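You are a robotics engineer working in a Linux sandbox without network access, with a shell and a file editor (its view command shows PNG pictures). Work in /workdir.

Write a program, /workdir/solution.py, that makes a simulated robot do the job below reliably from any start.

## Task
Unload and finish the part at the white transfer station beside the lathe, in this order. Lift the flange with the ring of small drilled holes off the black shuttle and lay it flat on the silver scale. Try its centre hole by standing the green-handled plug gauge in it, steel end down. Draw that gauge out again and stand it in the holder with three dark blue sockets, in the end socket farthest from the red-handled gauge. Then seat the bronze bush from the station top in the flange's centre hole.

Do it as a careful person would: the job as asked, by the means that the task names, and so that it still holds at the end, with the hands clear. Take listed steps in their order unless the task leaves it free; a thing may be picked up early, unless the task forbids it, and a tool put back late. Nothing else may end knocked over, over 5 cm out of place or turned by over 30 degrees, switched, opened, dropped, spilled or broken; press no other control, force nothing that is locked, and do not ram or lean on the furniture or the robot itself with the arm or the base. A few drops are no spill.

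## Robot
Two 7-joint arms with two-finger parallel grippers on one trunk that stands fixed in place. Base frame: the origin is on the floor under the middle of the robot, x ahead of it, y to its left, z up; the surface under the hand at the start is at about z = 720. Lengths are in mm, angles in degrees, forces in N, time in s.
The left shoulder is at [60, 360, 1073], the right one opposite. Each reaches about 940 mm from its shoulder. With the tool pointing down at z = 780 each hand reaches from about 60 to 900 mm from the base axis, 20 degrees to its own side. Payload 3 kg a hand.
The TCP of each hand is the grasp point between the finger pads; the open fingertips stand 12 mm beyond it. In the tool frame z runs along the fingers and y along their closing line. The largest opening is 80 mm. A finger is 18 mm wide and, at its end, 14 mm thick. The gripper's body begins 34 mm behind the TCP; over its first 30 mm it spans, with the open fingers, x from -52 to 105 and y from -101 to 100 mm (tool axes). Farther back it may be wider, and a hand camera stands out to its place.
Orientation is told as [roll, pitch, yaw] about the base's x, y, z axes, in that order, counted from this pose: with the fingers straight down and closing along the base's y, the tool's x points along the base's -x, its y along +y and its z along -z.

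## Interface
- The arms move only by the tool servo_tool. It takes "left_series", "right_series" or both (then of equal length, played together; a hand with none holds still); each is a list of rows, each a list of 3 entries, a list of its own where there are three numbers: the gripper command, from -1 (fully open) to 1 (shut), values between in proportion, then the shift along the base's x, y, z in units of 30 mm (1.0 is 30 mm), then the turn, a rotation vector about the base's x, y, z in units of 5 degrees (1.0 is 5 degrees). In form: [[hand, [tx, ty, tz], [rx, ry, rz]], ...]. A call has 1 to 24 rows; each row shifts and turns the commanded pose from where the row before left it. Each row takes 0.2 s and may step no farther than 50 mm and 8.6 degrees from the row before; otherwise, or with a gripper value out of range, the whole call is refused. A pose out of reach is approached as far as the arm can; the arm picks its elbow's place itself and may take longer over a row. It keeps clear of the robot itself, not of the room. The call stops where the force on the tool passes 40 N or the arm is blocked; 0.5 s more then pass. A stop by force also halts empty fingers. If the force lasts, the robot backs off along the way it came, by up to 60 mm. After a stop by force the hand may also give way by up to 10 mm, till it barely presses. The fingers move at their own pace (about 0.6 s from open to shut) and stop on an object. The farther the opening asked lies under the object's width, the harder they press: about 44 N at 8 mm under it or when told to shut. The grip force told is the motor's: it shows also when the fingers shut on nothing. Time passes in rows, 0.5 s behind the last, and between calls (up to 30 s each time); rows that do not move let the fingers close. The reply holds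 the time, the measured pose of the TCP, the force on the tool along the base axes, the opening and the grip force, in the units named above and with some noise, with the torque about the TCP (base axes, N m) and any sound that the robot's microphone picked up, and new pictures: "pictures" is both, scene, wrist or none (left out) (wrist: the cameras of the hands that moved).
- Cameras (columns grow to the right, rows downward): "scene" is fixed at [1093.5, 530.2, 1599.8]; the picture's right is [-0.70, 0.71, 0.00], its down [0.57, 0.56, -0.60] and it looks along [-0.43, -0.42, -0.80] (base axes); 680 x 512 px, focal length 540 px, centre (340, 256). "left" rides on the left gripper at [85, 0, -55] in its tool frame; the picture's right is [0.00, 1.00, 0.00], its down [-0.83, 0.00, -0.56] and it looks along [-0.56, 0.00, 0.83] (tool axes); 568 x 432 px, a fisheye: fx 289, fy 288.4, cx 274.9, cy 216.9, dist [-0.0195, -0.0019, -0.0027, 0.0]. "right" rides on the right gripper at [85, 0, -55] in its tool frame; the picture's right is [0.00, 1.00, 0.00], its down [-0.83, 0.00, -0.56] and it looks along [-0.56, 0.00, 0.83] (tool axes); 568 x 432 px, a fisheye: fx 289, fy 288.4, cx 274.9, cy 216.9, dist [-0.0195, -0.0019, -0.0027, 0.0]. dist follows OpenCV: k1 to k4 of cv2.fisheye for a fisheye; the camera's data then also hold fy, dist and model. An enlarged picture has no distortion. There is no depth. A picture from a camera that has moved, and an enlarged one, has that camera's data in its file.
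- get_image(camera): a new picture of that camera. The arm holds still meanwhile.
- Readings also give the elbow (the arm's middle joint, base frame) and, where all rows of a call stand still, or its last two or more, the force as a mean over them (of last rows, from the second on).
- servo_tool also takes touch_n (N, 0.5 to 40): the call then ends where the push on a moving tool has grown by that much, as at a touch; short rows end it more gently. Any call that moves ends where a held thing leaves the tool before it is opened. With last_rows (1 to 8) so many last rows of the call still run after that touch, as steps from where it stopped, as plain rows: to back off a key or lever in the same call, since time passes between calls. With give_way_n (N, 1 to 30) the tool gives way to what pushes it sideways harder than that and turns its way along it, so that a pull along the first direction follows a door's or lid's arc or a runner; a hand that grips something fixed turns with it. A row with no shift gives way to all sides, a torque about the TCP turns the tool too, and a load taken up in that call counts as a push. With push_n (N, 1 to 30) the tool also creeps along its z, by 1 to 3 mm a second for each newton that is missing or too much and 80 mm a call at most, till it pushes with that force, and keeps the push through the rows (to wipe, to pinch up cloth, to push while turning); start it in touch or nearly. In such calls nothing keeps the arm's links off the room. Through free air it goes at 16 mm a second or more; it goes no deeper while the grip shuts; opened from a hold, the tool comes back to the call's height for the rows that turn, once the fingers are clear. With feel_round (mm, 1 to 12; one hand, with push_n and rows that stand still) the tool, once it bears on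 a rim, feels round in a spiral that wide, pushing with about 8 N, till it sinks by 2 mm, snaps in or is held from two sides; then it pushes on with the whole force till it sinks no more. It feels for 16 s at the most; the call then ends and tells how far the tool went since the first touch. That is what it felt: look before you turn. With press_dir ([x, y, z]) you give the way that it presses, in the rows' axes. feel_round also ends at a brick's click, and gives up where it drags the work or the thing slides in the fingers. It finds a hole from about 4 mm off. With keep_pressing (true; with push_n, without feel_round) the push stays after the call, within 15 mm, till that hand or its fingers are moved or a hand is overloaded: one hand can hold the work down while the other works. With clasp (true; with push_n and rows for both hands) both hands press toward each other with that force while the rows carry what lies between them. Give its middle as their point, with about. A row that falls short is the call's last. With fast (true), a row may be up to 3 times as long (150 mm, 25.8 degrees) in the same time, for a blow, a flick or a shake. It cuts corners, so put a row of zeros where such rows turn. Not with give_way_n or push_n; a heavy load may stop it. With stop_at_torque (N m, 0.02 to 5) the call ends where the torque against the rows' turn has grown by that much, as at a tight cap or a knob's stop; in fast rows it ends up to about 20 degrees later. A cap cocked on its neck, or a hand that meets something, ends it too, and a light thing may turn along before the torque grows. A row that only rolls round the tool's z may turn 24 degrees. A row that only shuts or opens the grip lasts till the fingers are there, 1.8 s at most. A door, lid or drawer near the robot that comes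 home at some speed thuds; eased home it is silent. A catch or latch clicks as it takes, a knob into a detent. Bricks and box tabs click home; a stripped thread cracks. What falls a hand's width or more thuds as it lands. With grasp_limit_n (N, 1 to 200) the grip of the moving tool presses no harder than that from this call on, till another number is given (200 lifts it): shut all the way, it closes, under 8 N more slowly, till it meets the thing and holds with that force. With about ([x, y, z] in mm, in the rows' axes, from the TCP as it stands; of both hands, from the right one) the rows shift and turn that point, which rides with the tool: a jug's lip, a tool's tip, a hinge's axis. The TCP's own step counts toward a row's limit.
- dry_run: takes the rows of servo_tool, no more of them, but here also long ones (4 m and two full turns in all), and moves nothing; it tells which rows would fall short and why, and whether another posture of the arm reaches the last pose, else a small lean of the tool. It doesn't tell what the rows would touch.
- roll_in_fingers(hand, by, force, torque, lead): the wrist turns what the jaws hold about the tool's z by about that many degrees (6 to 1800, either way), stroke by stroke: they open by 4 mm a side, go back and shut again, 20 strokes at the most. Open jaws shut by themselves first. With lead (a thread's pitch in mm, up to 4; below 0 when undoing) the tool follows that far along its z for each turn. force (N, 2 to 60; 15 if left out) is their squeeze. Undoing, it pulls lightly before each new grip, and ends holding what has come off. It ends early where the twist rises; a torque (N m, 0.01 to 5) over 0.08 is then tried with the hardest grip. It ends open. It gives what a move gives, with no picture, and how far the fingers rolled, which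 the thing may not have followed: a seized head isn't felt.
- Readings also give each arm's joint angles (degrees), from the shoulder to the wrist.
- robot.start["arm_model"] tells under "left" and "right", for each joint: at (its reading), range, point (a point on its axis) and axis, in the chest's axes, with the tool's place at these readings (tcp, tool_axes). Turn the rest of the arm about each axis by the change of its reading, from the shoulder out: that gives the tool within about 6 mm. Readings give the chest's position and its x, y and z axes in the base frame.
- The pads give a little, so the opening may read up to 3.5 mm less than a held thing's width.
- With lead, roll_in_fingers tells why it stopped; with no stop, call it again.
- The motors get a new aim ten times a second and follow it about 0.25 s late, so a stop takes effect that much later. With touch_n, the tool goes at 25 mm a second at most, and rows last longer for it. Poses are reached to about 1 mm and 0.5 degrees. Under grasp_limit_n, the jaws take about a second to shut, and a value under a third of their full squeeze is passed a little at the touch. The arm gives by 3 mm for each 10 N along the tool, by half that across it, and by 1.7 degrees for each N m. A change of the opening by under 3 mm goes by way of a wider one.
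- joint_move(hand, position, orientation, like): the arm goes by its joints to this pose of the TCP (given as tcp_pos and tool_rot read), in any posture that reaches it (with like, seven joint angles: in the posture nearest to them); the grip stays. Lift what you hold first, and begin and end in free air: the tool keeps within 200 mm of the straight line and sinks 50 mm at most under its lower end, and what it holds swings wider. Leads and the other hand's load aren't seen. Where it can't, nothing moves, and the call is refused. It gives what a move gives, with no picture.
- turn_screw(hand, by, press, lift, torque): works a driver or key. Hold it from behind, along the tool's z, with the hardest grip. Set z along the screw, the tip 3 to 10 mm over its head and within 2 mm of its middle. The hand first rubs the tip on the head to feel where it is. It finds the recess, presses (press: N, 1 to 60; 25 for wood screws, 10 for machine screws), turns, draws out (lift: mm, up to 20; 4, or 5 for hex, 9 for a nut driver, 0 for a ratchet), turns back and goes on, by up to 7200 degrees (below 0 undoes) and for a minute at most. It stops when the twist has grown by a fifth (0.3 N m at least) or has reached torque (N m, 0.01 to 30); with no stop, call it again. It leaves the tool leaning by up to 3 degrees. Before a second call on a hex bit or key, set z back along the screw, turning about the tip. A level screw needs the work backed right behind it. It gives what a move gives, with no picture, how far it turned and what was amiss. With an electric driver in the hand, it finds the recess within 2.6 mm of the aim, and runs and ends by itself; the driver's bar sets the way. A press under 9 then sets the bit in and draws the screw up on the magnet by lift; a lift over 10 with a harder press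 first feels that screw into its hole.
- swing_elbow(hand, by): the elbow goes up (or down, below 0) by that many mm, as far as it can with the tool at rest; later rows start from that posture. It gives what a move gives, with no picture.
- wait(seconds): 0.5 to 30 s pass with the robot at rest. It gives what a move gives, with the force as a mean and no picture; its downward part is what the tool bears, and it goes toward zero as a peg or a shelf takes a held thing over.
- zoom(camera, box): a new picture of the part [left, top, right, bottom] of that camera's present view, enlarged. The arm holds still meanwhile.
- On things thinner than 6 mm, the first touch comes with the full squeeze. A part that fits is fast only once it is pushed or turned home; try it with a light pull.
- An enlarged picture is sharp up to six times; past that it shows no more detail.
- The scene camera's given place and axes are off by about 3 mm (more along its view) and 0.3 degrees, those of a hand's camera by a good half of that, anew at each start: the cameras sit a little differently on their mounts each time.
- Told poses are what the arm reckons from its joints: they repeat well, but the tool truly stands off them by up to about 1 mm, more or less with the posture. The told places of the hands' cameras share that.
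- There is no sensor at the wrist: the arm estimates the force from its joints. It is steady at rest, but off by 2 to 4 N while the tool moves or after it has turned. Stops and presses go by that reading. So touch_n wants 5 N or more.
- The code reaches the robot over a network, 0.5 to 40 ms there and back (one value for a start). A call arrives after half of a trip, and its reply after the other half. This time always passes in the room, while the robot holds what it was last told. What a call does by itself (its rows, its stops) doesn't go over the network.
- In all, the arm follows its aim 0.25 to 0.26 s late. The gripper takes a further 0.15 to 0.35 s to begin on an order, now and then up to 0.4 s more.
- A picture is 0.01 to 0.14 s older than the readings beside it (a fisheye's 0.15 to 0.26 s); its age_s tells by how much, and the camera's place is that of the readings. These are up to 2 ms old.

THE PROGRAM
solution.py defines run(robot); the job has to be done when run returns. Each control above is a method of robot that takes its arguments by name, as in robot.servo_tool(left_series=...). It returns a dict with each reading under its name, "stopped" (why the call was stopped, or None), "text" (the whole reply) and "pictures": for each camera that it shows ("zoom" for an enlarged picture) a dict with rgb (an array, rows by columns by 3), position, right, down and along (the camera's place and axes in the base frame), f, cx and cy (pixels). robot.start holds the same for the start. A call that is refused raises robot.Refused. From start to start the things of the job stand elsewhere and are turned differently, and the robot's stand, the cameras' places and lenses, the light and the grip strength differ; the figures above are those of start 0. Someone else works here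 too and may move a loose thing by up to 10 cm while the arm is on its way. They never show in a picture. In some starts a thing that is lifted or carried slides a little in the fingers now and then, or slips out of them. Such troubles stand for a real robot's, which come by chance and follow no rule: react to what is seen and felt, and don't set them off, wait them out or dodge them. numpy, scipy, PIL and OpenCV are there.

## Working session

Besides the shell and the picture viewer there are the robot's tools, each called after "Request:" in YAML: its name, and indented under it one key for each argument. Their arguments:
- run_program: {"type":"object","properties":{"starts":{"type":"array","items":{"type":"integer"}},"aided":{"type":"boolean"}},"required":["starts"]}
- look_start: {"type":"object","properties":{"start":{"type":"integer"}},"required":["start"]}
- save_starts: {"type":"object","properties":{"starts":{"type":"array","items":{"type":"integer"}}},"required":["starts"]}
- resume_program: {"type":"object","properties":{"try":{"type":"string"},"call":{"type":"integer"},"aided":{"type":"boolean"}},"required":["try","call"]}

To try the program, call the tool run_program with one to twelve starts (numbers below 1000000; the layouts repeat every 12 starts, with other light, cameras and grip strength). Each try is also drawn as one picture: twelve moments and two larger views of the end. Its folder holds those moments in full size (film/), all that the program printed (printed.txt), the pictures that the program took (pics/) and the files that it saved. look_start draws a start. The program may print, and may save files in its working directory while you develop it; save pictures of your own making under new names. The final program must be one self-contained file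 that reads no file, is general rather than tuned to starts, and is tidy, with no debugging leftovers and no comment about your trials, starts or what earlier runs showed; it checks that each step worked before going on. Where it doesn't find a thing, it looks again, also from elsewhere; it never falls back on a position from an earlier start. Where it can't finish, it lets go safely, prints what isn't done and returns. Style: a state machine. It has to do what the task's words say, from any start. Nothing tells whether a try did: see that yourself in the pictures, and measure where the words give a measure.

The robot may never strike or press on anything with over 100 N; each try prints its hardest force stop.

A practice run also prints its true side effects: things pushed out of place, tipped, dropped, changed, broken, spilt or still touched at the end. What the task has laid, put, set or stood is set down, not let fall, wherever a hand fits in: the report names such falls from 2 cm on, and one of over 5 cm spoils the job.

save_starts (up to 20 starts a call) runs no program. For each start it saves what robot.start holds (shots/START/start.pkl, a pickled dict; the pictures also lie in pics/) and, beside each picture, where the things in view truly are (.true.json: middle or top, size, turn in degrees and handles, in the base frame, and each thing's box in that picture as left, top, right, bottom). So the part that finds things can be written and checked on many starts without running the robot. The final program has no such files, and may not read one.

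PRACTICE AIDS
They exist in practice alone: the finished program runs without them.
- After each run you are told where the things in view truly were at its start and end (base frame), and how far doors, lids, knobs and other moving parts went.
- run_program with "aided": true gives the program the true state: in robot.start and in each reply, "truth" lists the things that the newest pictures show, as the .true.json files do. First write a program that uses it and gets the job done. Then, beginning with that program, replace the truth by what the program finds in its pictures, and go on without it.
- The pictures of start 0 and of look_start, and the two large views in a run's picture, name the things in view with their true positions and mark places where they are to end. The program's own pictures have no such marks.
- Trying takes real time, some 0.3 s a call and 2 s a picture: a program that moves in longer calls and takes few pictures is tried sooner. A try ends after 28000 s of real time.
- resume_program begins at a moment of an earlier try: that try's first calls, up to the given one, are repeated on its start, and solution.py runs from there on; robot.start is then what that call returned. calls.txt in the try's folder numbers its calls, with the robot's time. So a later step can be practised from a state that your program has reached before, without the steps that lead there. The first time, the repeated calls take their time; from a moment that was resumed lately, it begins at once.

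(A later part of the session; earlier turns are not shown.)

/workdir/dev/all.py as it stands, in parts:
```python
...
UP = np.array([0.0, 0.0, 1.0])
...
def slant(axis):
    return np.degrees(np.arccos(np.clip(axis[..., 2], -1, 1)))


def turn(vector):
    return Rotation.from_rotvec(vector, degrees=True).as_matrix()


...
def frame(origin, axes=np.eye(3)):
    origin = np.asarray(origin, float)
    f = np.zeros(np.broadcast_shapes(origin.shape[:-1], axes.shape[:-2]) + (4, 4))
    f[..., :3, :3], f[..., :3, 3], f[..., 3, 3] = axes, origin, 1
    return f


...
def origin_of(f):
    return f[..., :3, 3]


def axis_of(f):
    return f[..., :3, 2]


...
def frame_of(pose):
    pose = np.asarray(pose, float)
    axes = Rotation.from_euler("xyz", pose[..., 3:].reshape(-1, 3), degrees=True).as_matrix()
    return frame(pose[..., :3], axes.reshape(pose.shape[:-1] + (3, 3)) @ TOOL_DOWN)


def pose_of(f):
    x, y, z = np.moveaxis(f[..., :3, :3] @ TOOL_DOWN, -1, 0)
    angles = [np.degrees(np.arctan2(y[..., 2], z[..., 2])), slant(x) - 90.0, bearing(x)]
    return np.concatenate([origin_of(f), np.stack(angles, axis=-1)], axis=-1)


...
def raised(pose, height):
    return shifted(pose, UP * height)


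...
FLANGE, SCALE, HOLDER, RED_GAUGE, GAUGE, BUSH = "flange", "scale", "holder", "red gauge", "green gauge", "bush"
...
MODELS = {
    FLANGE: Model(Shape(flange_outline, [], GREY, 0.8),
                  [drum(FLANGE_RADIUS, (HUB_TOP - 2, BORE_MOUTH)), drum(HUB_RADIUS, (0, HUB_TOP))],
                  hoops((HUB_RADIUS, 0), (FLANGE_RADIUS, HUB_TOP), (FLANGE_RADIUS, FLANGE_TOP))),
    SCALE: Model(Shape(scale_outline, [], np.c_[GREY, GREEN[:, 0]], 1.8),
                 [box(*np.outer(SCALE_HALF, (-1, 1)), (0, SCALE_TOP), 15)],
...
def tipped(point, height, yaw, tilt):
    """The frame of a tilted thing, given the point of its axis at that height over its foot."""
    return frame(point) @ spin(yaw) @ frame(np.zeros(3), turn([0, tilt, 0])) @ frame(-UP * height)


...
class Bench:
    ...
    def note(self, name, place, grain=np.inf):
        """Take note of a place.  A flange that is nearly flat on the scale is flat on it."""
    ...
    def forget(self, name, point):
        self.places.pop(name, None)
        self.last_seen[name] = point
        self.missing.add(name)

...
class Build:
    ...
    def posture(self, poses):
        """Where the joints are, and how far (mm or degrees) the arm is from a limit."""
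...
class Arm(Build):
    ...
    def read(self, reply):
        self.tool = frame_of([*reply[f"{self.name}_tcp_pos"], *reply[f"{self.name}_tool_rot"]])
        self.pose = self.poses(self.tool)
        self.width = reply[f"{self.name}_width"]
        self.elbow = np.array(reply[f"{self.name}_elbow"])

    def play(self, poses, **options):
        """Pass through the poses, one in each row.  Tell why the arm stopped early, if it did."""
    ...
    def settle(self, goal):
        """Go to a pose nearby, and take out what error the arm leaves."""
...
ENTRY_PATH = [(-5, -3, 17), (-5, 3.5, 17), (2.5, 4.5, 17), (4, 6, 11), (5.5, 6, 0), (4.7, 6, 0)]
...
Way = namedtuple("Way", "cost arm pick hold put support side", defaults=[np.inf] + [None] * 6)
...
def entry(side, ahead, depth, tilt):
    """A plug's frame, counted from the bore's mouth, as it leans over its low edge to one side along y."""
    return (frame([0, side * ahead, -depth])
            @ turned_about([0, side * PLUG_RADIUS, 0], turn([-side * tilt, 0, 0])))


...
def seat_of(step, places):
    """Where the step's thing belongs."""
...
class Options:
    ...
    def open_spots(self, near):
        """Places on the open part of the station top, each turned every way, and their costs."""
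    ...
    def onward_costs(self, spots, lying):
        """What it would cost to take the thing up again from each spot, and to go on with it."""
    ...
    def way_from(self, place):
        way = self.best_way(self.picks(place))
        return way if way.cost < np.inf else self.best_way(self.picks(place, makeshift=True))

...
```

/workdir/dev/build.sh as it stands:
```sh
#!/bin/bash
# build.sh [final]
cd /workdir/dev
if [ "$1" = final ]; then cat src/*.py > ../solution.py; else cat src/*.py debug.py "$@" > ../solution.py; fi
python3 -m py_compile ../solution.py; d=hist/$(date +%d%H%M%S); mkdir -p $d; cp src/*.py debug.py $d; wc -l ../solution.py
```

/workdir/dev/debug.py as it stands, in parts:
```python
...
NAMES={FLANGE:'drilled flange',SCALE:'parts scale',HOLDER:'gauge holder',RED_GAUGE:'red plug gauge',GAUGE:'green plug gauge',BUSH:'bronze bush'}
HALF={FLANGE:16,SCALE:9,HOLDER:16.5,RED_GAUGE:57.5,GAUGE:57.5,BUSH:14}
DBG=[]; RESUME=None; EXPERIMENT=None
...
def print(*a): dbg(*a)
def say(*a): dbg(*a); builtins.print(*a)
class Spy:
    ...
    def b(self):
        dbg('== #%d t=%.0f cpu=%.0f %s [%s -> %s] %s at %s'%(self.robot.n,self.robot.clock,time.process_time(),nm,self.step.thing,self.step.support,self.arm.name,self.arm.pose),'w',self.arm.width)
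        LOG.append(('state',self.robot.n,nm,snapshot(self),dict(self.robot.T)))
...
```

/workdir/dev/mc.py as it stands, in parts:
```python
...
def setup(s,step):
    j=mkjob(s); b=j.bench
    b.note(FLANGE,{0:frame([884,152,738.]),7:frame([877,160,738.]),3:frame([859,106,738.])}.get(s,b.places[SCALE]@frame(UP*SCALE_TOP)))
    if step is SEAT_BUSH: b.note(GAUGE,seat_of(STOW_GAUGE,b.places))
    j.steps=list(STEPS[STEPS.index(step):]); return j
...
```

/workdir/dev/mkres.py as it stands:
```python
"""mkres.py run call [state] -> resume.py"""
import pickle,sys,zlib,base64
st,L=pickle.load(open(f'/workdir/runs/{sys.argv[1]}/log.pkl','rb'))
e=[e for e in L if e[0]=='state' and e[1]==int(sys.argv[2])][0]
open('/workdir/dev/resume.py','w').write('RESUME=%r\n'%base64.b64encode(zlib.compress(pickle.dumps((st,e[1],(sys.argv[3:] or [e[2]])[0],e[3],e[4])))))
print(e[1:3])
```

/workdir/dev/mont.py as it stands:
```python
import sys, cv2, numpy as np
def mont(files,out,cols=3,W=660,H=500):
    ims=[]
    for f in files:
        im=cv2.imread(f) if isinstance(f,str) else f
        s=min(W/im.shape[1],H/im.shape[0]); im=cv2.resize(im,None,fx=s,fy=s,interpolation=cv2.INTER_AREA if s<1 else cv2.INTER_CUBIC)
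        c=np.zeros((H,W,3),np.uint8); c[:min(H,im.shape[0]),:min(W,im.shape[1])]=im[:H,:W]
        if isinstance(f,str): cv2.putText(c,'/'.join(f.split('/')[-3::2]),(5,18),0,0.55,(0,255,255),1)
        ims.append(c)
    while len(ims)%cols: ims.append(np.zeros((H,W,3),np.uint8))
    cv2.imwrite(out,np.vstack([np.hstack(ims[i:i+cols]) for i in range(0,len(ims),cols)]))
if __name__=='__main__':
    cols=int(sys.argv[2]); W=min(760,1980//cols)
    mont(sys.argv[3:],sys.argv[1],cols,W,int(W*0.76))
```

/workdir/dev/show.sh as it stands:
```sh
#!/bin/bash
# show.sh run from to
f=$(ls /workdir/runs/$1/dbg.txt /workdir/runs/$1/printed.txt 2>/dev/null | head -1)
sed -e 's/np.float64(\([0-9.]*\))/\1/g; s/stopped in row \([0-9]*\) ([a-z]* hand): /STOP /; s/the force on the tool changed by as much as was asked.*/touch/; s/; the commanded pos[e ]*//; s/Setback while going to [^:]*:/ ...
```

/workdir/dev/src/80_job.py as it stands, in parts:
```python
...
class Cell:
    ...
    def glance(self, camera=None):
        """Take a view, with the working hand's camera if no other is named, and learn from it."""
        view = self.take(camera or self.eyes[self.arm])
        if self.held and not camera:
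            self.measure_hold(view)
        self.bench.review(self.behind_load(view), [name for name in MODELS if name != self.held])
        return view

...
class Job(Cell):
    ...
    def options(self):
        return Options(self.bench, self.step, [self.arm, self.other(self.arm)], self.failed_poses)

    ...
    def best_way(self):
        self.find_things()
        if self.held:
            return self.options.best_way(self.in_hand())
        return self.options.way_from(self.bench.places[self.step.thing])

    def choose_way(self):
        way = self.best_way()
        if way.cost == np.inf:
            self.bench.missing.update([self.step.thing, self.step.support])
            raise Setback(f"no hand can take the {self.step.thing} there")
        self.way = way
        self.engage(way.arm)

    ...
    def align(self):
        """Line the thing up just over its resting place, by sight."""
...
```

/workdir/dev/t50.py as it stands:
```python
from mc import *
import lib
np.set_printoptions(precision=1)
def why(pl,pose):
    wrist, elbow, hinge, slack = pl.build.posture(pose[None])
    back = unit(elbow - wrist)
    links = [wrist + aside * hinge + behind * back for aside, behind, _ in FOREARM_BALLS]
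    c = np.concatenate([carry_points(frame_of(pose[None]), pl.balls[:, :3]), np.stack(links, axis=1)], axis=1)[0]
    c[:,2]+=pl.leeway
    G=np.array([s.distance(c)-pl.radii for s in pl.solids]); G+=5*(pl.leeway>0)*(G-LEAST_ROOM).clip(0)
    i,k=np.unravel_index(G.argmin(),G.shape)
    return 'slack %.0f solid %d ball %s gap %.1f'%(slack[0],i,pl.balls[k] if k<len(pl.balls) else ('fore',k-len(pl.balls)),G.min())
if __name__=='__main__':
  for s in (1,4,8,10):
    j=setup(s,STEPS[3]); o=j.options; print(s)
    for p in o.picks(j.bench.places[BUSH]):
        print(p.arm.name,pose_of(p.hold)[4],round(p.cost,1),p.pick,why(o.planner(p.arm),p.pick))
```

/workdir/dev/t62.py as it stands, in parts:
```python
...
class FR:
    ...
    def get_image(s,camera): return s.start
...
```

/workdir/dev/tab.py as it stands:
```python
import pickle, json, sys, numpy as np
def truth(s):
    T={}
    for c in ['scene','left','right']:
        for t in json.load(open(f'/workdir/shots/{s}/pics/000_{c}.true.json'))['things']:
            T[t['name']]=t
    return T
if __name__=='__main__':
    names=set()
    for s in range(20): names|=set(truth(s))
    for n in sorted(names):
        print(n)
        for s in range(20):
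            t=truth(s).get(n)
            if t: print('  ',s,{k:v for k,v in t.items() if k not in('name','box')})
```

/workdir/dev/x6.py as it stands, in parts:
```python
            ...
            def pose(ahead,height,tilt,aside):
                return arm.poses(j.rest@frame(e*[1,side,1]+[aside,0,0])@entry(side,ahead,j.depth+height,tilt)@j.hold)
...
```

View /workdir/dev/a.png

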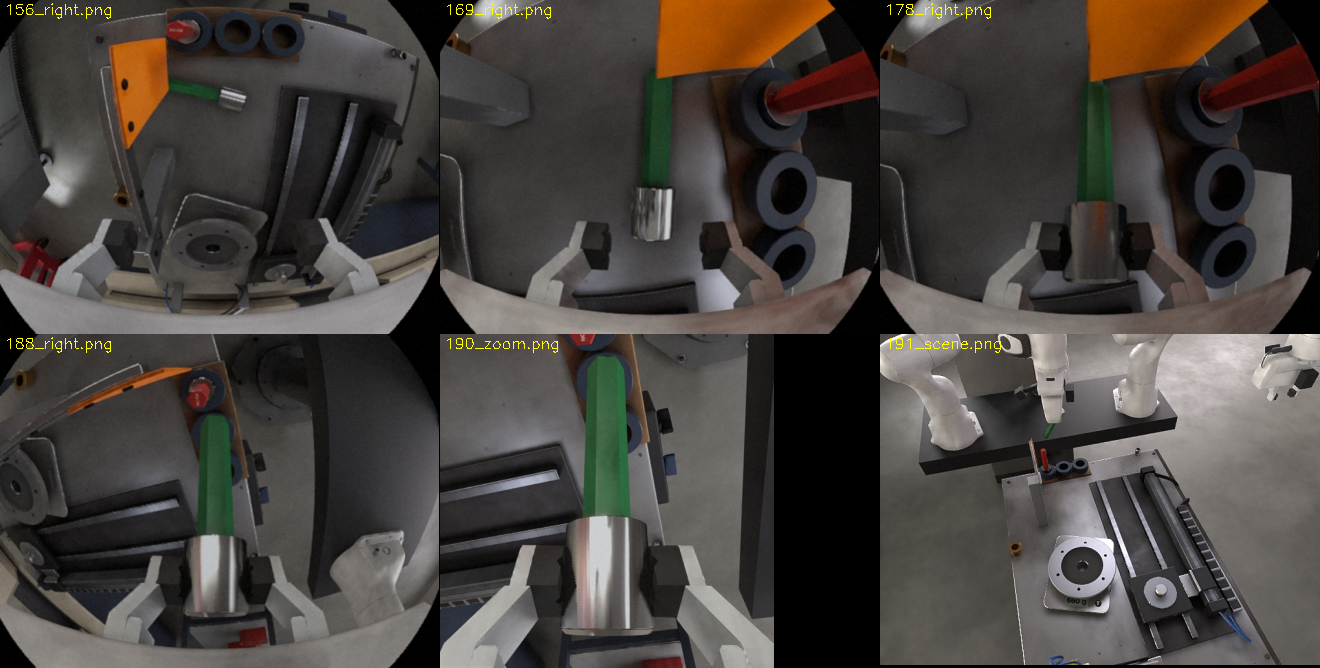

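```bash
cd /workdir/dev; cat mc.py mc3.py mc4.py; cat src/40_bench.py
```

```text
"""Monte Carlo of fallen things: rest poses"""
from sim import *
import sim
sim.VERB=False
def setup(s,step):
    j=mkjob(s); b=j.bench
    b.note(FLANGE,{0:frame([884,152,738.]),7:frame([877,160,738.]),3:frame([859,106,738.])}.get(s,b.places[SCALE]@frame(UP*SCALE_TOP)))
    if step is SEAT_BUSH: b.note(GAUGE,seat_of(STOW_GAUGE,b.places))
    j.steps=list(STEPS[STEPS.index(step):]); return j
def fall(j,rng):
    b=j.bench; th=j.step.thing; hull=MODELS[th].hull
    solids=b.fixed(STATION_FLOORS)+b.solids(th)+placed([drum(90,(24,32))],b.places[FLANGE])
    gap=lambda P:np.min([s.distance(carry_points(P,hull)).min(axis=-1) for s in solids],axis=0)
    a=origin_of(b.places[th]) if j.step is not STOW_GAUGE else origin_of(b.places[FLANGE]); c=origin_of(seat_of(j.step,b.places))
    com=30 if th==GAUGE else 15; t0=94 if th==GAUGE else 83
    while 1:
        p=a+rng.uniform()*(c-a)+rng.normal(0,20 if th==GAUGE else 35,3); yaw=rng.uniform(0,360)
        zs=np.arange(734.,800,1.5); best=None
        for tilt in ([94,88,82,76,70,62,54,100,108] if th==GAUGE else [83]):
            P=frame(np.outer(zs,UP))@tipped(np.r_[p[:2],0],com,yaw,tilt); g=gap(P)>-1.2
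            if not g[-1]: continue
            k=len(zs)-np.argmin(g[::-1]) if not g.all() else 0
            if best is None or k<best[0]: best=k,P[k],tilt
        if best is None or best[0]>8: continue
        P=best[1]
        if best[2]==t0:
            d=heading(yaw+rng.choice([-90,90])); 
            for _ in range(int(rng.exponential(15 if th==GAUGE else 40)/2)):
                Q=frame(2*d)@P
                if gap(Q)<-1.3: break
                P=Q
        x,y,_=(carry_points(P,UP[None]*com)[0]-origin_of(b.station))@b.station[:3,:3]
        if STATION_X[0]<x<STATION_X[1] and STATION_Y[0]<y<STATION_Y[1]: return P
if __name__=='__main__':
    rng=np.random.default_rng(0); D=[]
    for s in range(12):
        for k,n in ((1,6),(2,4),(3,8)):
            j=setup(s,STEPS[k])
            D+=[(s,k,fall(j,rng)) for _ in range(n)]
    pickle.dump(D,open('falls.pkl','wb'))
from mc import *
D=pickle.load(open('falls.pkl','rb')); J={}; t=time.time(); part=int(sys.argv[1]); out=[]
for i,(s,k,P) in list(enumerate(D))[part::2]:
    if (s,k) not in J: J={(s,k):setup(s,STEPS[k])}
    j=J[s,k]; th=j.step.thing; j.bench.note(th,P); chain=[]; t=time.time()
    for n in range(6):
        w=j.options.way_from(j.bench.places[th])
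        if w.cost==np.inf: chain.append('X'); break
        if w.support: chain.append('ok'); break
        rest=frame_of(w.put)@np.linalg.inv(w.hold); tilt=slant(axis_of(rest)); chain.append('%.0f'%tilt)
        if tilt<40: rest=frame(origin_of(rest))
        elif tilt<135: rest=frame([*origin_of(rest)[:2],720])@spin(bearing(axis_of(rest)))@leaned(th,94 if th==GAUGE else 83)
        j.bench.note(th,rest)
    print(i,s,th[:5],'>'.join(chain),'%.0f'%(time.time()-t),flush=True)
from mc import *
D=pickle.load(open('falls.pkl','rb')); J={}; t=time.time(); part=int(sys.argv[1]); out=[]
for i,(s,k,P) in [d for d in enumerate(D) if d[1][1]==3][part::2]:
    if len(sys.argv)>2 and str(i) not in sys.argv[2:]: continue
    if (s,k) not in J: J={(s,k):setup(s,STEPS[k])}
    j=J[s,k]; th=j.step.thing; j.bench.note(th,P); chain=[]; t=time.time()
    for n in range(7):
        w=j.options.way_from(j.bench.places[th])
        if w.cost==np.inf: chain.append('X'); break
        if w.support: chain.append('ok'); break
        rest=frame_of(w.put)@np.linalg.inv(w.hold); tilt=slant(axis_of(rest)); chain.append('%.0f'%tilt)
        if tilt<40: rest=frame(origin_of(rest))
        elif tilt<135: rest=frame([*origin_of(rest)[:2],720])@spin(bearing(axis_of(rest)))@leaned(th,94 if th==GAUGE else 83)
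        j.bench.note(th,rest)
    if 'P' in ''.join(chain) or chain[-1]!='ok': print(i,s,np.rint(origin_of(np.linalg.inv(j.bench.station)@P)).astype(int),'>'.join(chain),'%.0f'%(time.time()-t),flush=True)
# ---------------------------------------------------------------- finding things

# Freedoms: how far a thing may be off its place, along and about its own axes.
STANDING, LYING, LOOSE = (8, 8, 0, 0, 0, 8), (0, 8, 8, 20, 0, 0), (8, 8, 8, 8, 8, 8)
SETTLED, PINCHED, SHIFTED = (3, 3, 0, 0, 0, 8), (3, 2, 3, 1, 4, 8), (8, 8, 8, 0, 0, 0)
KEEP_SCORE, FIND_SCORE, SURE_SCORE, CLOSE_SCORE = 0.42, 0.58, 0.72, 0.86
QUARTERS = np.arange(0, 360, 90)


def outline_points(name, place):
    return carry_points(place, MODELS[name].shape.outline(np.array([1e3, 0, 1e3]))[:, :3])


def bounds(name, place):
    """The middle and radius of a sphere round a thing's outline."""
    points = outline_points(name, place)
    middle = (points.min(axis=0) + points.max(axis=0)) / 2
    return middle, np.linalg.norm(points - middle, axis=1).max()


def middle_of(name, place):
    return bounds(name, place)[0]


def tipped(point, height, yaw, tilt):
    """The frame of a tilted thing, given the point of its axis at that height over its foot."""
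    return frame(point) @ spin(yaw) @ frame(np.zeros(3), turn([0, tilt, 0])) @ frame(-UP * height)


def leaning(places):
    """Each level place of the flange, and the same with its rim dipped to four sides."""
    return [place @ turned_about(UP * FLANGE_TOP, turn(lean))
            for place in places for lean in [np.zeros(3), *(13 * heading(QUARTERS))]]


def is_level(place):
    return abs(wrap(slant(axis_of(place)), 180)) < 0.01


def freedom_of(name, place):
    """How a thing at rest may be off its place without leaving the surface under it."""
    if name == BUSH and abs(slant(axis_of(place)) - BUSH_LIE) < 3:
        return LYING
    return STANDING if is_level(place) else LOOSE


def sockets(holder):
    return holder @ frame([[x, 0, SOCKET_FLOOR] for x in SOCKET_PITCH * np.arange(-1, 2)])


class Bench:
    """What is known of the station and of the things on it.

    A missing thing has to be seen again before it is used.  Till then its last place, if it
    has one, is still kept clear of.  The grain tells how finely a place was seen.
    """

    def __init__(self):
        self.station = None
        self.places = {}
        self.grains = {}
        self.last_seen = {}
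        self.missing = set(MODELS)

    def fixed(self, solids):
        return [] if self.station is None else placed(solids, self.station)

    def things(self, *without):
        return [solid for name, place in self.places.items() if name not in without
                for solid in placed(MODELS[name].solids, place)]

    def solids(self, *without):
        return self.fixed(STATION_SOLIDS) + self.things(*without)

    def obstacles(self, *without):
        rims = [FLANGE_RIM.within(self.places[FLANGE])] if FLANGE in self.places.keys() - without else []
        return self.fixed(STATION_FLOORS + KEEP_OUT) + self.solids(*without) + rims

    def holes(self):
        """The places where a plug can stand inside another thing."""
        holes = list(sockets(self.places[HOLDER])) if HOLDER in self.places else []
        return holes + ([self.places[FLANGE]] if FLANGE in self.places else [])

    def note(self, name, place, grain=np.inf):
        """Take note of a place.  A flange that is nearly flat on the scale is flat on it."""
        gap = origin_of(place)[2] - STATION_TOP - SCALE_TOP
        if name == FLANGE and slant(axis_of(place)) < 4 and abs(gap) < 4:
            place = frame(origin_of(place) + BORE_MOUTH * (axis_of(place) - UP) - gap * UP)
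        self.places[name], self.grains[name] = place, grain
        self.last_seen[name] = middle_of(name, place)
        self.missing.discard(name)

    def forget(self, name, point):
        self.places.pop(name, None)
        self.last_seen[name] = point
        self.missing.add(name)

    def over_station(self, point):
        x, y, _ = (point - origin_of(self.station)) @ self.station[:3, :3]
        return STATION_X[0] - 15 < x < STATION_X[1] + 15 and STATION_Y[0] - 15 < y < STATION_Y[1] + 25

    def find_station(self, views):
        """Look for the flange, and round it for the station's edges."""
        shape = MODELS[FLANGE].shape
        level = frame(UP * (STATION_TOP + SHUTTLE_PIN))
        for view in views:
            for guess in leaning(sweep(view, shape, level, (0, 1150), (-1100, 1100), [0], 6.0, 5)):
                flange = fit_shape([view], shape, guess, (12, 12, 0, 12, 12, 0), 18)
                if flange.score < FIND_SCORE:
                    continue
                plane = frame([*origin_of(flange.frame)[:2], STATION_TOP])
                places = sweep(view, STATION, plane, (-15, 16), (-15, 16), np.arange(0, 360, 1.5), 5.0, 2)
                fit = best_fit(self.fit_station(views, place, STANDING, 0) for place in places)
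                if fit.score > KEEP_SCORE:
                    self.station = fit.frame
                    self.note(FLANGE, flange.frame)
                    return True
        return False

    def fit_station(self, views, guess, freedom, span):
        """Most of the station's edges run along its rails, so it is tried at several shifts that way."""
        views = [view.toward(origin_of(guess), 2000, self.things()) for view in views]
        return best_fit(fit_shape(views, STATION, guess @ frame([shift, 0, 0]), freedom, 12)
                        for shift in range(-span, span + 1, 12))

    def measure(self, views, name, guess, reach, freedom=None):
        """Fit a thing near a guess; the score counts its paint too."""
        model = MODELS[name]
        middle, radius = bounds(name, guess)
        views = [view.toward(middle, radius, self.solids(name)) for view in views]
        place, score = fit_shape(views, model.shape, guess, freedom or freedom_of(name, guess), reach)
        if model.paint is None:
            return Fit(place, score)
        view = views[0]
        spots = carry_points(place, model.spots)
        columns, rows = np.rint(view.pixels(spots[view.sees(spots)])).astype(int).T
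        share = model.paint.shows(view.hsv[rows, columns]).sum() / max(len(rows), 1)
        if view.grain(middle) < 0.75:
            # Glare may wash the paint out; in a fine view the outline counts without it.
            return Fit(place, score * np.clip(share / 0.8, 0.56, 1.0))
        # A coarse view does not tell how far off a small thing is.
        found = middle_of(name, place)
        place = frame(view.at_height(view.pixels(found), middle[2]) - found) @ place
        return Fit(place, score * min(share / 0.8, 1.0))

    def exposure(self, view, name, place):
        """The share of a thing that the view would show."""
        view = view.toward(*bounds(name, place), self.solids(name))
        return view.sees(outline_points(name, place)).mean()

    def landings(self, view, name, place):
        """A place on the station top, and those along its line of sight that rest on other things."""
        hull = carry_points(place, MODELS[name].hull)
        sight = view.eye - hull.mean(axis=0)
        shifts = np.outer(np.arange(3.0, 70.0, 2.0), sight / max(sight[2], 1.0))
        gaps = [solid.distance(hull + shifts[:, None]).min(axis=1)
                for solid in self.fixed(STATION_FLOORS) + self.solids(name)]
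        free = np.min(gaps, axis=0) > -1.0
        return [place, *(frame(shifts[1:][free[1:] & ~free[:-1]]) @ place)]

    def patches(self, view, name, height):
        """Patches of a thing's paint over the station, as points at that height above it."""
        patches = [view.at_height(blob, STATION_TOP + height) for blob in blobs(view, MODELS[name].paint)]
        return [points for points in patches if self.over_station(points.mean(axis=0))]

    def scale_guesses(self, view, anywhere):
        """Near where it was, the scale may be half hidden; so more places are tried there."""
        guesses = list(itertools.islice((place for place in anywhere if self.plausible(view, SCALE, place)), 4))
        if SCALE in self.places:
            for yaws in np.arange(-14, 166, 4).reshape(5, -1):
                guesses += sweep(view, MODELS[SCALE].shape, self.places[SCALE], (-120, 120), (-120, 120), yaws, 3.5, 2)
        return [place @ spin(flip) for place in guesses for flip in (0, 180)]

    def upright_guesses(self, view, name):
        def swept(height, yaws, cell, count):
            plane = self.station @ frame(UP * height)
            return sweep(view, MODELS[name].shape, plane, STATION_X, STATION_Y, yaws, cell, count)

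        if name == FLANGE:
            return [place for height in (SHUTTLE_PIN, SCALE_TOP, 0) for place in swept(height, [0], 6.0, 2)]
        if name == SCALE:
            return self.scale_guesses(view, swept(0, np.arange(0, 360, 4), 3.5, 30))
        if name == HOLDER:
            return swept(0, np.arange(0, 180, 6), 3.0, 5)
        guesses = self.holes()
        if name == BUSH:
            return guesses + swept(0, [0], 2.0, 3)
        foot = SOCKET_FLOOR if name == RED_GAUGE else 0.0
        for height, sense in ((GAUGE_TOP, 1), (PLUG_TOP, -1)):
            for blob in blobs(view, MODELS[name].paint)[:8]:
                points = view.at_height(blob, STATION_TOP + foot + height)
                away = sense * apart(points, view.eye)
                end = points[away > away.max() - 2 * HANDLE_RADIUS].mean(axis=0)
                guesses.append(frame(end - UP * height))
        return guesses

    def fallen_guesses(self, view, name, upright):
        if name == FLANGE:
            return [place for place in leaning(upright[:4]) if not is_level(place)]
        guesses = [place for place in upright if name == GAUGE and origin_of(place)[2] < STATION_TOP + 1]
        patches = [points for points in self.patches(view, name, PLUG_RADIUS)
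                   if 12 < np.ptp(points, axis=0).max() < (135 if name == GAUGE else 70)]
        for points in patches[:3]:
            middle = points.mean(axis=0)
            if name == GAUGE:
                yaw = bearing(np.linalg.eigh(np.cov(points.T))[1][:, -1])
                guesses += [tipped(middle - UP * 3.5, (PLUG_TOP + GAUGE_TOP) / 2, yaw + flip, GAUGE_LIE)
                            for flip in (0, 180)]
            else:
                guesses += [tipped(middle + UP * 1.5, BUSH_TOP / 2, yaw, BUSH_LIE) for yaw in range(0, 360, 30)]
                guesses += [tipped(middle, BUSH_TOP / 2, 0, tilt) for tilt in (0, 180)]
        guesses = [place for guess in guesses if self.over_station(origin_of(guess))
                   for place in self.landings(view, name, guess)]
        if name == BUSH and FLANGE in self.places:
            mouth = origin_of(self.places[FLANGE]) + UP * BORE_MOUTH
            guesses += [tipped(mouth + UP * 6, 8, yaw, tilt) for yaw in range(0, 360, 40) for tilt in (20, 42)]
        return guesses

    def plausible(self, view, name, place):
        """Whether a thing could be there: over the station, inside nothing else, and in sight."""
        if name == HOLDER and RED_GAUGE not in self.missing:
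            # Two of its rings also fit one socket farther on; then the red gauge is not at an end.
            not_ends = carry_points(place, np.outer((-2, 0, 2), (SOCKET_PITCH, 0, 0)))
            if apart(not_ends, origin_of(self.places[RED_GAUGE])).min() < SOCKET_INNER:
                return False
        hull = carry_points(place, MODELS[name].hull)
        solids = self.fixed(STATION_SOLIDS)
        in_hole = any(apart(origin_of(hole), origin_of(place)) < 9 for hole in self.holes())
        if name in CARRIED and not (in_hole and slant(axis_of(place)) < 60):
            solids += self.fixed(STATION_FLOORS) + self.things(name, *self.missing)
        gaps = np.min([solid.distance(hull + 8 * UP) for solid in solids], axis=0)
        return (self.over_station(hull.mean(axis=0)) and np.mean(gaps < -2) < 0.06
                and self.exposure(view, name, place) > (0.25 if name == SCALE else 0.45))

    def best_of(self, view, name, guesses):
        fits = [self.measure([view], name, guess, 18 if name == FLANGE else 7)
                for guess in guesses if self.plausible(view, name, guess)]
        fits = [self.measure([view], name, fit.frame, 4) for fit in fits if fit.score > FIND_SCORE / 2]
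        return best_fit(fit for fit in fits if fit.score > FIND_SCORE and self.plausible(view, name, fit.frame))

    def discover(self, view, name):
        """Look for a thing anywhere on the station, first as it should stand, then as it may have fallen."""
        upright = self.upright_guesses(view, name)
        fit = self.best_of(view, name, upright)
        if name in CARRIED and fit.score < CLOSE_SCORE:
            fit = unless_outdone(fit, self.best_of(view, name, self.fallen_guesses(view, name, upright)), 0.1)
        return fit

    def track(self, views, name, place, reach=8, freedom=None):
        """Fit a thing where it should be, at those turns in which it looks much the same."""
        turns = {GAUGE: (0, 20, -20), SCALE: (0, 180)}.get(name, (0,))
        fit = best_fit(self.measure(views, name, place @ spin(angle), reach, freedom) for angle in turns)
        return best_fit([fit, *(self.measure(views, name, guess, 2, freedom) for guess in (fit.frame, place))])

    def examine(self, view, name, place):
        """Fit a thing in a close view; where that goes poorly, try it aside, tilted, nearer and farther."""
        fit = self.track([view], name, place, 5)
        if fit.score > CLOSE_SCORE or name not in CARRIED:
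            return fit
        beside = best_fit(self.track([view], name, aside @ place, 5) for aside in frame(4 * heading(QUARTERS)))
        fit = unless_outdone(fit, beside, 0.05)
        sight = unit(middle_of(name, fit.frame) - view.eye)
        loose = best_fit(self.track([view], name, frame(sight * shift) @ fit.frame, 5, LOOSE)
                         for shift in ((0,) if name == FLANGE else (0, -10, 10, -22, 22)))
        return unless_outdone(fit, loose, 0.2 if name == FLANGE else 0.1)

    def has_moved(self, view, name, place):
        """Whether a view that shows a thing at this place contradicts its known place."""
        known = self.places[name]
        middles = np.array([middle_of(name, known), middle_of(name, place)])
        return (np.linalg.norm(np.diff(view.pixels(middles), axis=0)) > 4 + 3 / view.grain(middles[0])
                or (axis_of(known) @ axis_of(place) < 0.9 and view.grain(middles[0]) < 1.3))

    def review(self, view, names):
        """Bring the things' places up to date with a view."""
        for name in names:
            lost = name in self.missing
            fit = NO_FIT
            if name in self.places and self.exposure(view, name, self.places[name]) > (0.4 if lost else 0.6):
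                fit = self.track([view], name, self.places[name])
            elif not lost:
                continue
            if fit.score < SURE_SCORE:
                fit = unless_outdone(fit, self.discover(view, name), 0.05 if lost else 0.15)
            grain = view.grain(origin_of(fit.frame))
            if fit.score > (FIND_SCORE if lost else KEEP_SCORE):
                if lost or grain < self.grains[name] or self.has_moved(view, name, fit.frame):
                    self.note(name, fit.frame, grain)
            elif grain < 1.5:
                self.missing.add(name)
```

```bash
cd /workdir/dev; cat sim.py | head -40; cat > t74.py <<'E'
from mc import *
from t50 import why
j=setup(10,STEPS[2]); b=j.bench
P=tipped(np.array([420,-10,734.5]),17,-104,94); b.note(GAUGE,P); j.arm=j.arms[1]
def show(w): print(w.cost,w.arm and (w.arm.name,w.pick,pose_of(w.hold),w.put,origin_of(frame_of(w.put)@np.linalg.inv(w.hold)),slant(axis_of(frame_of(w.put)@np.linalg.inv(w.hold)))))
w=j.options.way_from(P); show(w)
o=j.options
spots,c=o.open_spots(w.pick); print(len(spots),origin_of(spots[:,0])[:,:2].round().tolist())
oc=o.onward_costs(spots,True); print(np.isfinite(oc).sum())
for dz in (-2,0,2,4):
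  for dp in (-6,-3,0,3,6):
    hold=np.linalg.inv(tipped(np.array([420,-10,734.5+55+dz]),17,-104,94+dp))@frame_of([420,-11,792,0,30,76])
    w=o.best_way([Way(0.,j.arm,np.array([420,-11,792,0,30,76.]),hold)]); print(dz,dp,end=' '); show(w)
E
python3 t74.py
```

```text
"""kinematic rehearsal of the planner on true layouts (no pictures)"""
from lib import *
import lib
np.set_printoptions(precision=0)
class R:
    Refused=KeyError
    def __init__(s,st): s.start=st
def mkjob(s):
    j=Job(R(start(s))); j.bench.station=sframe(s); T=truth2(s)
    if s==10:
        T['gauge holder']=dict(name='',centre=[328,-8,736.5],yaw=-90,tilt=0,size=[0,0,33]); T['red plug gauge']=dict(name='',centre=[328,-66,785.5],yaw=0,tilt=0,size=[0,0,115])
    for n in MODELS: j.bench.note(n,tframe(T[NAMES[n]]))
    return j
def play(self,poses,**k):
    self.aim=self.pose=poses[-1]; self.tool=frame_of(self.pose); lib.ROWS+=len(poses)
Arm.play=play; Arm.raise_elbow=lambda s:None; Cell.glance=lambda *a:None; Cell.check_grip=lambda s:None; lib.ROWS=0
r0=Planner.route
VERB=True
def route(self,a,b):
    t=time.time(); r=r0(self,a,b)
    if VERB and (not r or time.time()-t>2): print('        route',self.build.name,r and ' '.join(str(np.rint(c).astype(int).tolist()) for c in r),'room %.0f'%min(self.room(self.line(a,b)).min() for a,b in zip(r,r[1:])) if r else '','(%.1fs)'%(time.time()-t))
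    return r
Planner.route=route
l0=Planner.level_route
def lr(self,a,b,c):
    t=time.time(); r=l0(self,a,b,c)
    if VERB: print('        level',r and ' '.join(str(np.rint(c).astype(int).tolist()).replace(',','') for c in r),'room %.0f'%min(self.room(self.line(a,b)).min() for a,b in zip(r,r[1:])) if r else '','(%.1fs)'%(time.time()-t))
    return r
Planner.level_route=lr
I=lambda p:np.rint(p).astype(int).tolist()
def rehearse(j):
    middle = carry_points(j.bench.station, np.array([[-260.0, -100.0, 0.0]]))[0]
    j.engage(j.nearer_arm(middle)); j.look_over(middle, bearing(j.bench.station[:3, 0]) - 90 * j.arm.side)
    again=0
    for _ in range(12):
        if not j.steps: return
        th=j.step.thing; t=time.time(); j.choose_way(); p=j.way; t=time.time()-t; a=j.arm
        rest=frame_of(p.put)@np.linalg.inv(p.hold); off=apart(origin_of(rest),origin_of(j.bench.places[SCALE]))
        if VERB: print('  ',th[:6],a.name,'hold',I(pose_of(p.hold)[[1,4]]),'pick',I(p.pick),'put',I(p.put),p.side,'slack',I(a.posture(np.array([p.pick,p.put])).slack),'cost %.0f'%(p.cost),'SPOT' if p.support is None else '','off %.0f'%off if th==FLANGE else '','%.1fs'%t)
        a.width=a.opening=HANDLING[th].opening
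367.259497340269 ('right', array([420., -10., 739.,  -0.,  30.,  76.]), array([   4.5,    0. ,   16.7, -180. ,   56. ,  180. ]), array([533.3,  11.8, 740.4,   0. ,  30. ,  10. ]), array([550. ,  14.7, 737. ]), np.float64(93.9999999999629))
60 [[460.0, -10.0], [460.0, -35.0], [490.0, -10.0], [520.0, -10.0], [430.0, -10.0], [430.0, -35.0], [490.0, -35.0], [880.0, -135.0], [520.0, -35.0], [910.0, -35.0], [430.0, -160.0], [400.0, -160.0], [880.0, -110.0], [460.0, -60.0], [910.0, -10.0], [910.0, -60.0], [550.0, -10.0], [880.0, -160.0], [910.0, -85.0], [910.0, -110.0], [880.0, -85.0], [460.0, -160.0], [850.0, -160.0], [910.0, -135.0], [910.0, -160.0], [550.0, -35.0], [430.0, 15.0], [430.0, -135.0], [460.0, 15.0], [460.0, -85.0], [490.0, 15.0], [520.0, 15.0], [550.0, 15.0], [460.0, -110.0], [460.0, -135.0], [430.0, -60.0], [880.0, -60.0], [850.0, -135.0], [490.0, -60.0], [640.0, -160.0], [400.0, -10.0], [400.0, 15.0], [400.0, -35.0], [610.0, -135.0], [400.0, -135.0], [910.0, 15.0], [550.0, -60.0], [520.0, -60.0], [580.0, -135.0], [580.0, 15.0], [430.0, -185.0], [400.0, -185.0], [460.0, -185.0], [490.0, -185.0], [520.0, -185.0], [940.0, -85.0], [940.0, -35.0], [940.0, -60.0], [880.0, 15.0], [670.0, -160.0]]
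179
-2 -6 333.7879855927822 ('right', array([420., -11., 792.,   0.,  30.,  76.]), array([ -4.5,   0.2,  18.1, 180. ,  62. ,  -0. ]), array([531.9,  11.3, 740.2,  -0. ,  24. ,  10. ]), array([550. ,  14.7, 737. ]), np.float64(94.0))
-2 -3 330.923443858673 ('right', array([420., -11., 792.,   0.,  30.,  76.]), array([ -4.5,   0.2,  17.9, 180. ,  59. ,  -0. ]), array([532.2,  11.3, 740.3,  -0. ,  27. ,  10. ]), array([550. ,  14.7, 737. ]), np.float64(93.99999999999999))
-2 0 328.32648611074865 ('right', array([420., -11., 792.,   0.,  30.,  76.]), array([ -4.6,   0.2,  17.7, 180. ,  56. ,  -0. ]), array([532.4,  11.3, 740.4,  -0. ,  30. ,  10. ]), array([550. ,  14.7, 737. ]), np.float64(94.00000000000001))
-2 3 327.47269479928207 ('right', array([420., -11., 792.,   0.,  30.,  76.]), array([ -4.6,   0.2,  17.4, 180. ,  53. ,  -0. ]), array([532.6,  11.4, 740.4,  -0. ,  33. ,  10. ]), array([550. ,  14.7, 737. ]), np.float64(93.99999999999999))
-2 6 330.96022509111697 ('right', array([420., -11., 792.,   0.,  30.,  76.]), array([ -4.6,   0.2,  17.2, 180. ,  50. ,  -0. ]), array([532.9,  11.4, 740.4,  -0. ,  36. ,  10. ]), array([550. ,  14.7, 737. ]), np.float64(93.99999999999999))
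0 -6 333.5329518068765 ('right', array([420., -11., 792.,   0.,  30.,  76.]), array([ -2.5,   0.2,  18.1, 180. ,  62. ,  -0. ]), array([532.1,  11.3, 738.2,  -0. ,  24. ,  10. ]), array([550. ,  14.7, 737. ]), np.float64(94.0))
0 -3 330.8043235381519 ('right', array([420., -11., 792.,   0.,  30.,  76.]), array([ -2.5,   0.2,  17.9, 180. ,  59. ,  -0. ]), array([532.3,  11.3, 738.3,  -0. ,  27. ,  10. ]), array([550. ,  14.7, 737. ]), np.float64(93.99999999999999))
0 0 328.32648611074865 ('right', array([420., -11., 792.,   0.,  30.,  76.]), array([ -2.6,   0.2,  17.8, 180. ,  56. ,  -0. ]), array([532.4,  11.3, 738.4,  -0. ,  30. ,  10. ]), array([550. ,  14.7, 737. ]), np.float64(94.00000000000001))
0 3 328.9153003259504 ('right', array([420., -11., 792.,   0.,  30.,  76.]), array([ -2.6,   0.2,  17.7, 180. ,  53. ,  -0. ]), array([532.5,  11.4, 738.4,  -0. ,  33. ,  10. ]), array([550. ,  14.7, 737. ]), np.float64(93.99999999999999))
0 6 332.46123486285876 ('right', array([420., -11., 792.,   0.,  30.,  76.]), array([ -2.6,   0.2,  17.5, 180. ,  50. ,  -0. ]), array([532.6,  11.4, 738.4,  -0. ,  36. ,  10. ]), array([550. ,  14.7, 737. ]), np.float64(93.99999999999999))
2 -6 333.2791315880585 ('right', array([420., -11., 792.,   0.,  30.,  76.]), array([ -0.5,   0.2,  18. , 180. ,  62. ,  -0. ]), array([532.3,  11.3, 736.2,  -0. ,  24. ,  10. ]), array([550. ,  14.7, 737. ]), np.float64(94.0))
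2 -3 331.2226833365656 ('right', array([420., -11., 792.,   0.,  30.,  76.]), array([ -0.5,   0.2,  18. , 180. ,  59. ,  -0. ]), array([532.4,  11.3, 736.3,  -0. ,  27. ,  10. ]), array([550. ,  14.7, 737. ]), np.float64(93.99999999999999))
2 0 331.35717060769923 ('right', array([420., -11., 792.,   0.,  30.,  76.]), array([ -0.6,   0.2,  17.9, 180. ,  56. ,  -0. ]), array([532.4,  11.3, 736.4,  -0. ,  30. ,  10. ]), array([550. ,  14.7, 737. ]), np.float64(94.00000000000001))
2 3 331.23083545222545 ('right', array([420., -11., 792.,   0.,  30.,  76.]), array([ -0.6,   0.2,  17.9, 180. ,  53. ,  -0. ]), array([532.4,  11.4, 736.4,  -0. ,  33. ,  10. ]), array([550. ,  14.7, 737. ]), np.float64(93.99999999999999))
2 6 333.90812396258895 ('right', array([420., -11., 792.,   0.,  30.,  76.]), array([ -0.7,   0.2,  17.9, 180. ,  50. ,  -0. ]), array([532.4,  11.4, 736.4,  -0. ,  36. ,  10. ]), array([550. ,  14.7, 737. ]), np.float64(93.99999999999999))
4 -6 inf None
4 -3 inf None
4 0 inf None
4 3 inf None
4 6 inf None
```

```bash
cd /workdir/dev; python3 pv.py 047_start98 0:100; echo; python3 pv.py 047_start101 170:500
```

```text
000_l[556 265 1050 0 0 0]; 000_r[538 -277 1063 0 0 0]; 000_s; 001_s; 002_l[556 265 1050 0 0 0]; 003_r[538 -277 1063 0 0 0]; 011_r[579 -50 974 0 0 89]; 025_l[788 101 974 0 0 -45]; 029_l[787 49 849 0 -15 -90]; 042_l[777 86 974 -1 0 -30]; 044_l[789 33 852 -5 -14 -70]; 052_l[791 33 808 -5 -14 -70]; 056_l[791 33 862 -5 -13 -70]; 059_s; 060_l[702 -33 832 -3 -7 -87]; 063_l[592 -117 794 0 0 -110]; 072_l[592 -117 786 0 0 -110]; 089_r[640 -135 974 0 0 60]; 095_r[673 -97 785 0 0 140]

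171_z; 178_s; 179_r[446 -424 882 1 28 54]; 181_z; 185_r[310 -375 873 1 28 31]; 187_z; 188_z; 192_r[311 -374 849 1 28 30]; 195_z; 196_z; 204_r[311 -374 865 1 28 30]; 205_z; 206_z; 227_r[304 -649 974 0 0 100]; 232_r[302 -648 781 0 -20 100]; 233_z; 241_r[303 -649 754 0 -21 100]; 243_z; 258_s; 259_r[641 -580 944 0 0 100]; 261_z; 264_r[787 -551 797 0 -20 39]; 266_z; 276_r[808 -534 797 0 -20 40]; 278_z; 280_r[787 -551 797 0 -17 40]; 282_z; 292_s; 293_r[789 -552 821 0 -17 35]; 295_z; 297_r[788 -550 821 0 -19 40]; 299_z; 302_r[789 -554 797 0 -19 40]; 304_z; 315_s; 316_r[789 -554 822 0 -19 40]; 318_z; 320_r[789 -554 821 0 -19 30]; 322_z; 326_r[791 -557 798 0 -20 30]; 328_z; 340_s; 341_r[792 -559 821 0 -21 35]; 343_z; 345_r[791 -556 821 0 -21 40]; 347_z; 349_r[791 -561 797 0 -21 40]; 351_z; 361_s; 362_r[791 -561 821 0 -20 40]; 364_z; 366_r[792 -561 822 0 -20 30]; 368_z; 372_r[792 -566 797 -1 -21 30]; 374_z; 384_s; 385_r[793 -566 822 0 -21 30]; 387_z; 393_r[560 -458 803 -1 -25 90]; 395_z; 402_s; 403_r[560 -459 779 -1 -26 90]; 405_z; 411_r[559 -459 803 0 -26 180]; 413_z; 418_r[559 -460 794 0 -28 -180]; 426_r[556 -459 974 0 0 165]; 436_r[556 -459 781 0 -12 170]; 437_z; 444_r[557 -459 752 0 -12 170]; 447_z; 453_s; 454_r[667 -504 807 0 0 108]; 456_z; 459_r[793 -570 796 0 -13 20]; 461_z; 470_r[820 -561 797 0 -12 20]; 472_z; 474_r[795 -570 798 0 -12 20]; 476_z; 499_r[791 -577 816 1 -9 20]; 500_z
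```

```bash
cd /workdir/dev; python3 pv.py 047_start101 266 278 282 304 351 374
```

```text
(no output)
```

View /workdir/dev/a.png

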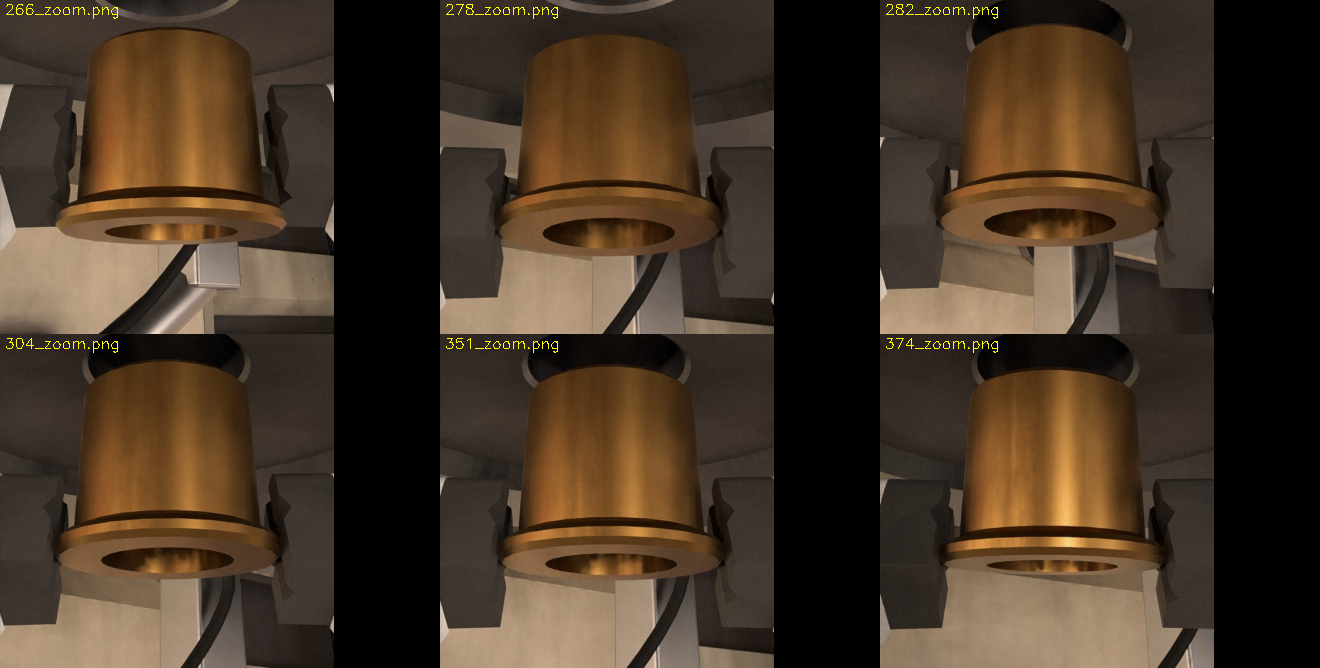

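```bash
cd /workdir/dev; sed -n 280,292p ../runs/047_start101/calls.txt | tr '\n' ';'; W=170 bash show.sh 048_start101 205 | grep "==\|way"; grep -n "def tframe" -A8 lib.py
```

```text
280 382.0 s servo_tool;281 382.0 s zoom;282 383.8 s servo_tool;283 383.8 s get_image;284 384.6 s servo_tool;285 384.6 s zoom;286 386.4 s servo_tool;287 387.4 s servo_tool;288 388.3 s servo_tool;289 388.3 s get_image;290 389.1 s servo_tool;291 389.1 s zoom;292 390.4 s servo_tool;== #208 t=288 cpu=41 align [bush -> flange] right at [811.2 -541.2 798.3 0. 1.2 10. ] w 35.2
== #217 t=294 cpu=42 enter [bush -> flange] right at [784.7 -546.1 798.5 -0.4 1.5 10. ] w 35.2
== #222 t=308 cpu=42 lower [bush -> flange] right at [783. -541.8 786.3 -0.3 1.1 10.2] w 35.2
== #223 t=310 cpu=42 release [bush -> flange] right at [783.3 -542.2 776.4 0. 0.9 10.2] w 35.2
== #225 t=313 cpu=42 press_home [bush -> flange] right at [783.2 -541.9 777.1 -0.1 0.9 9.8] w 52.2
== #232 t=324 cpu=42 verify [bush -> flange] right at [785.3 -541.6 814. -0.1 0.9 9.8] w 79.8
== #235 t=327 cpu=42 finish [bush -> flange] right at [785.3 -541.6 814. -0.1 0.9 9.8] w 79.8
27:def tframe(t):
28-    R=turn(UP*t['yaw'])
29-    if t['tilt']>10 and 'flange' in t['name']: R=R@turn([0,-15.2,0])
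30-    return frame(t['centre'],R)@frame([0,0,-t['size'][2]/2])
31-def runviews(run,s):
32-    d=start(s); off={h:calib(d['pictures'][h],tool(d,h))[0] for h in('left','right')}
33-    out=[]
34-    for _,cam,c,rd,tr in pickle.load(open(f'/workdir/runs/{run}/log.pkl','rb')):
35-        h=[h for h in off if np.linalg.norm(c['position']-np.array(rd[h+'_tcp_pos']))<130]
```

```bash
cd /workdir/dev; cat >> pv.py <<'E'
E
cat > callof.py <<'E'
"""callof.py RUN picnum -> number in calls.txt"""
import sys,glob,os
fs=[int(os.path.basename(f)[:3]) for f in sorted(glob.glob(f'/workdir/runs/{sys.argv[1]}/pics/*.png'))][3:]
cs=[int(l.split()[0]) for l in open(f'/workdir/runs/{sys.argv[1]}/calls.txt') if 'get_image' in l or 'zoom' in l]
print(len(fs),len(cs),[dict(zip(fs,cs))[int(a)] for a in sys.argv[2:]])
E
python3 callof.py 047_start101 280 282; grep -i -c refus ../runs/047_start101/calls.txt
cat > adopt.py <<'E'

def adopt(j,hand,held=None,opening=None):
    """take over the state of a try that has no log: arms from readings, things from the truth"""
    rep=j.robot.get_image(camera='scene'); j.robot.get_image(camera=hand)
    for a in j.arms: a.read(rep); a.aim=a.pose
    j.arm=j.arms[hand=='right']; j.held=held; j.arm.opening=opening if opening is not None else 0.0 if held else j.arm.width
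    for n in MODELS:
        t=j.robot.T.get(NAMES[n])
        if not t or t['tilt']>10: continue
        P=frame(np.array(t['centre'])-UP*HALF[n],turn(UP*t['yaw']))
        if n==held: j.hold=np.linalg.inv(frame(origin_of(P),turn(UP*j.arm.pose[5])))@j.arm.tool; j.bench.forget(n,origin_of(P))
        else: j.bench.note(n,P)
E
cat > x10.py <<'E'

def EXPERIMENT(j):
    adopt(j,'right',BUSH); j.glance(); j.choose_way(); arm=j.arm
    j.way=j.way._replace(put=raised(arm.aim,-31),side=-1); j.rest=frame(origin_of(seat_of(j.step,j.bench.places)),turn(UP*arm.aim[5]))
    j.align()
    mouth = j.rest @ frame([0, 0, j.depth])
    stages = np.vstack([np.linspace(a, b, 9) for a, b in zip(ENTRY_PATH, ENTRY_PATH[1:])])
    poses = [arm.poses(mouth @ entry(j.way.side, *stage) @ j.hold) for stage in stages]
    arm.settle(poses[0])
    for k in range(0,45,9):
        s=arm.play(poses[k:k+9]); r=j.robot.last
        say(arm.aim,arm.pose-arm.aim,r['right_contact_force'],r['right_joint angles'],arm.posture(arm.pose).slack,s)
    for k in range(2):
        arm.play([arm.aim]*3); say(arm.pose-arm.aim,j.robot.last['right_contact_force'])
    j.glance(); say(*DBG[-3:])
E
python3 mkres.py 048_start101 208; bash build.sh resume.py adopt.py x10.py
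```

```text
134 134 [245, 247]
0
(208, 'align')
2242 ../solution.py
```

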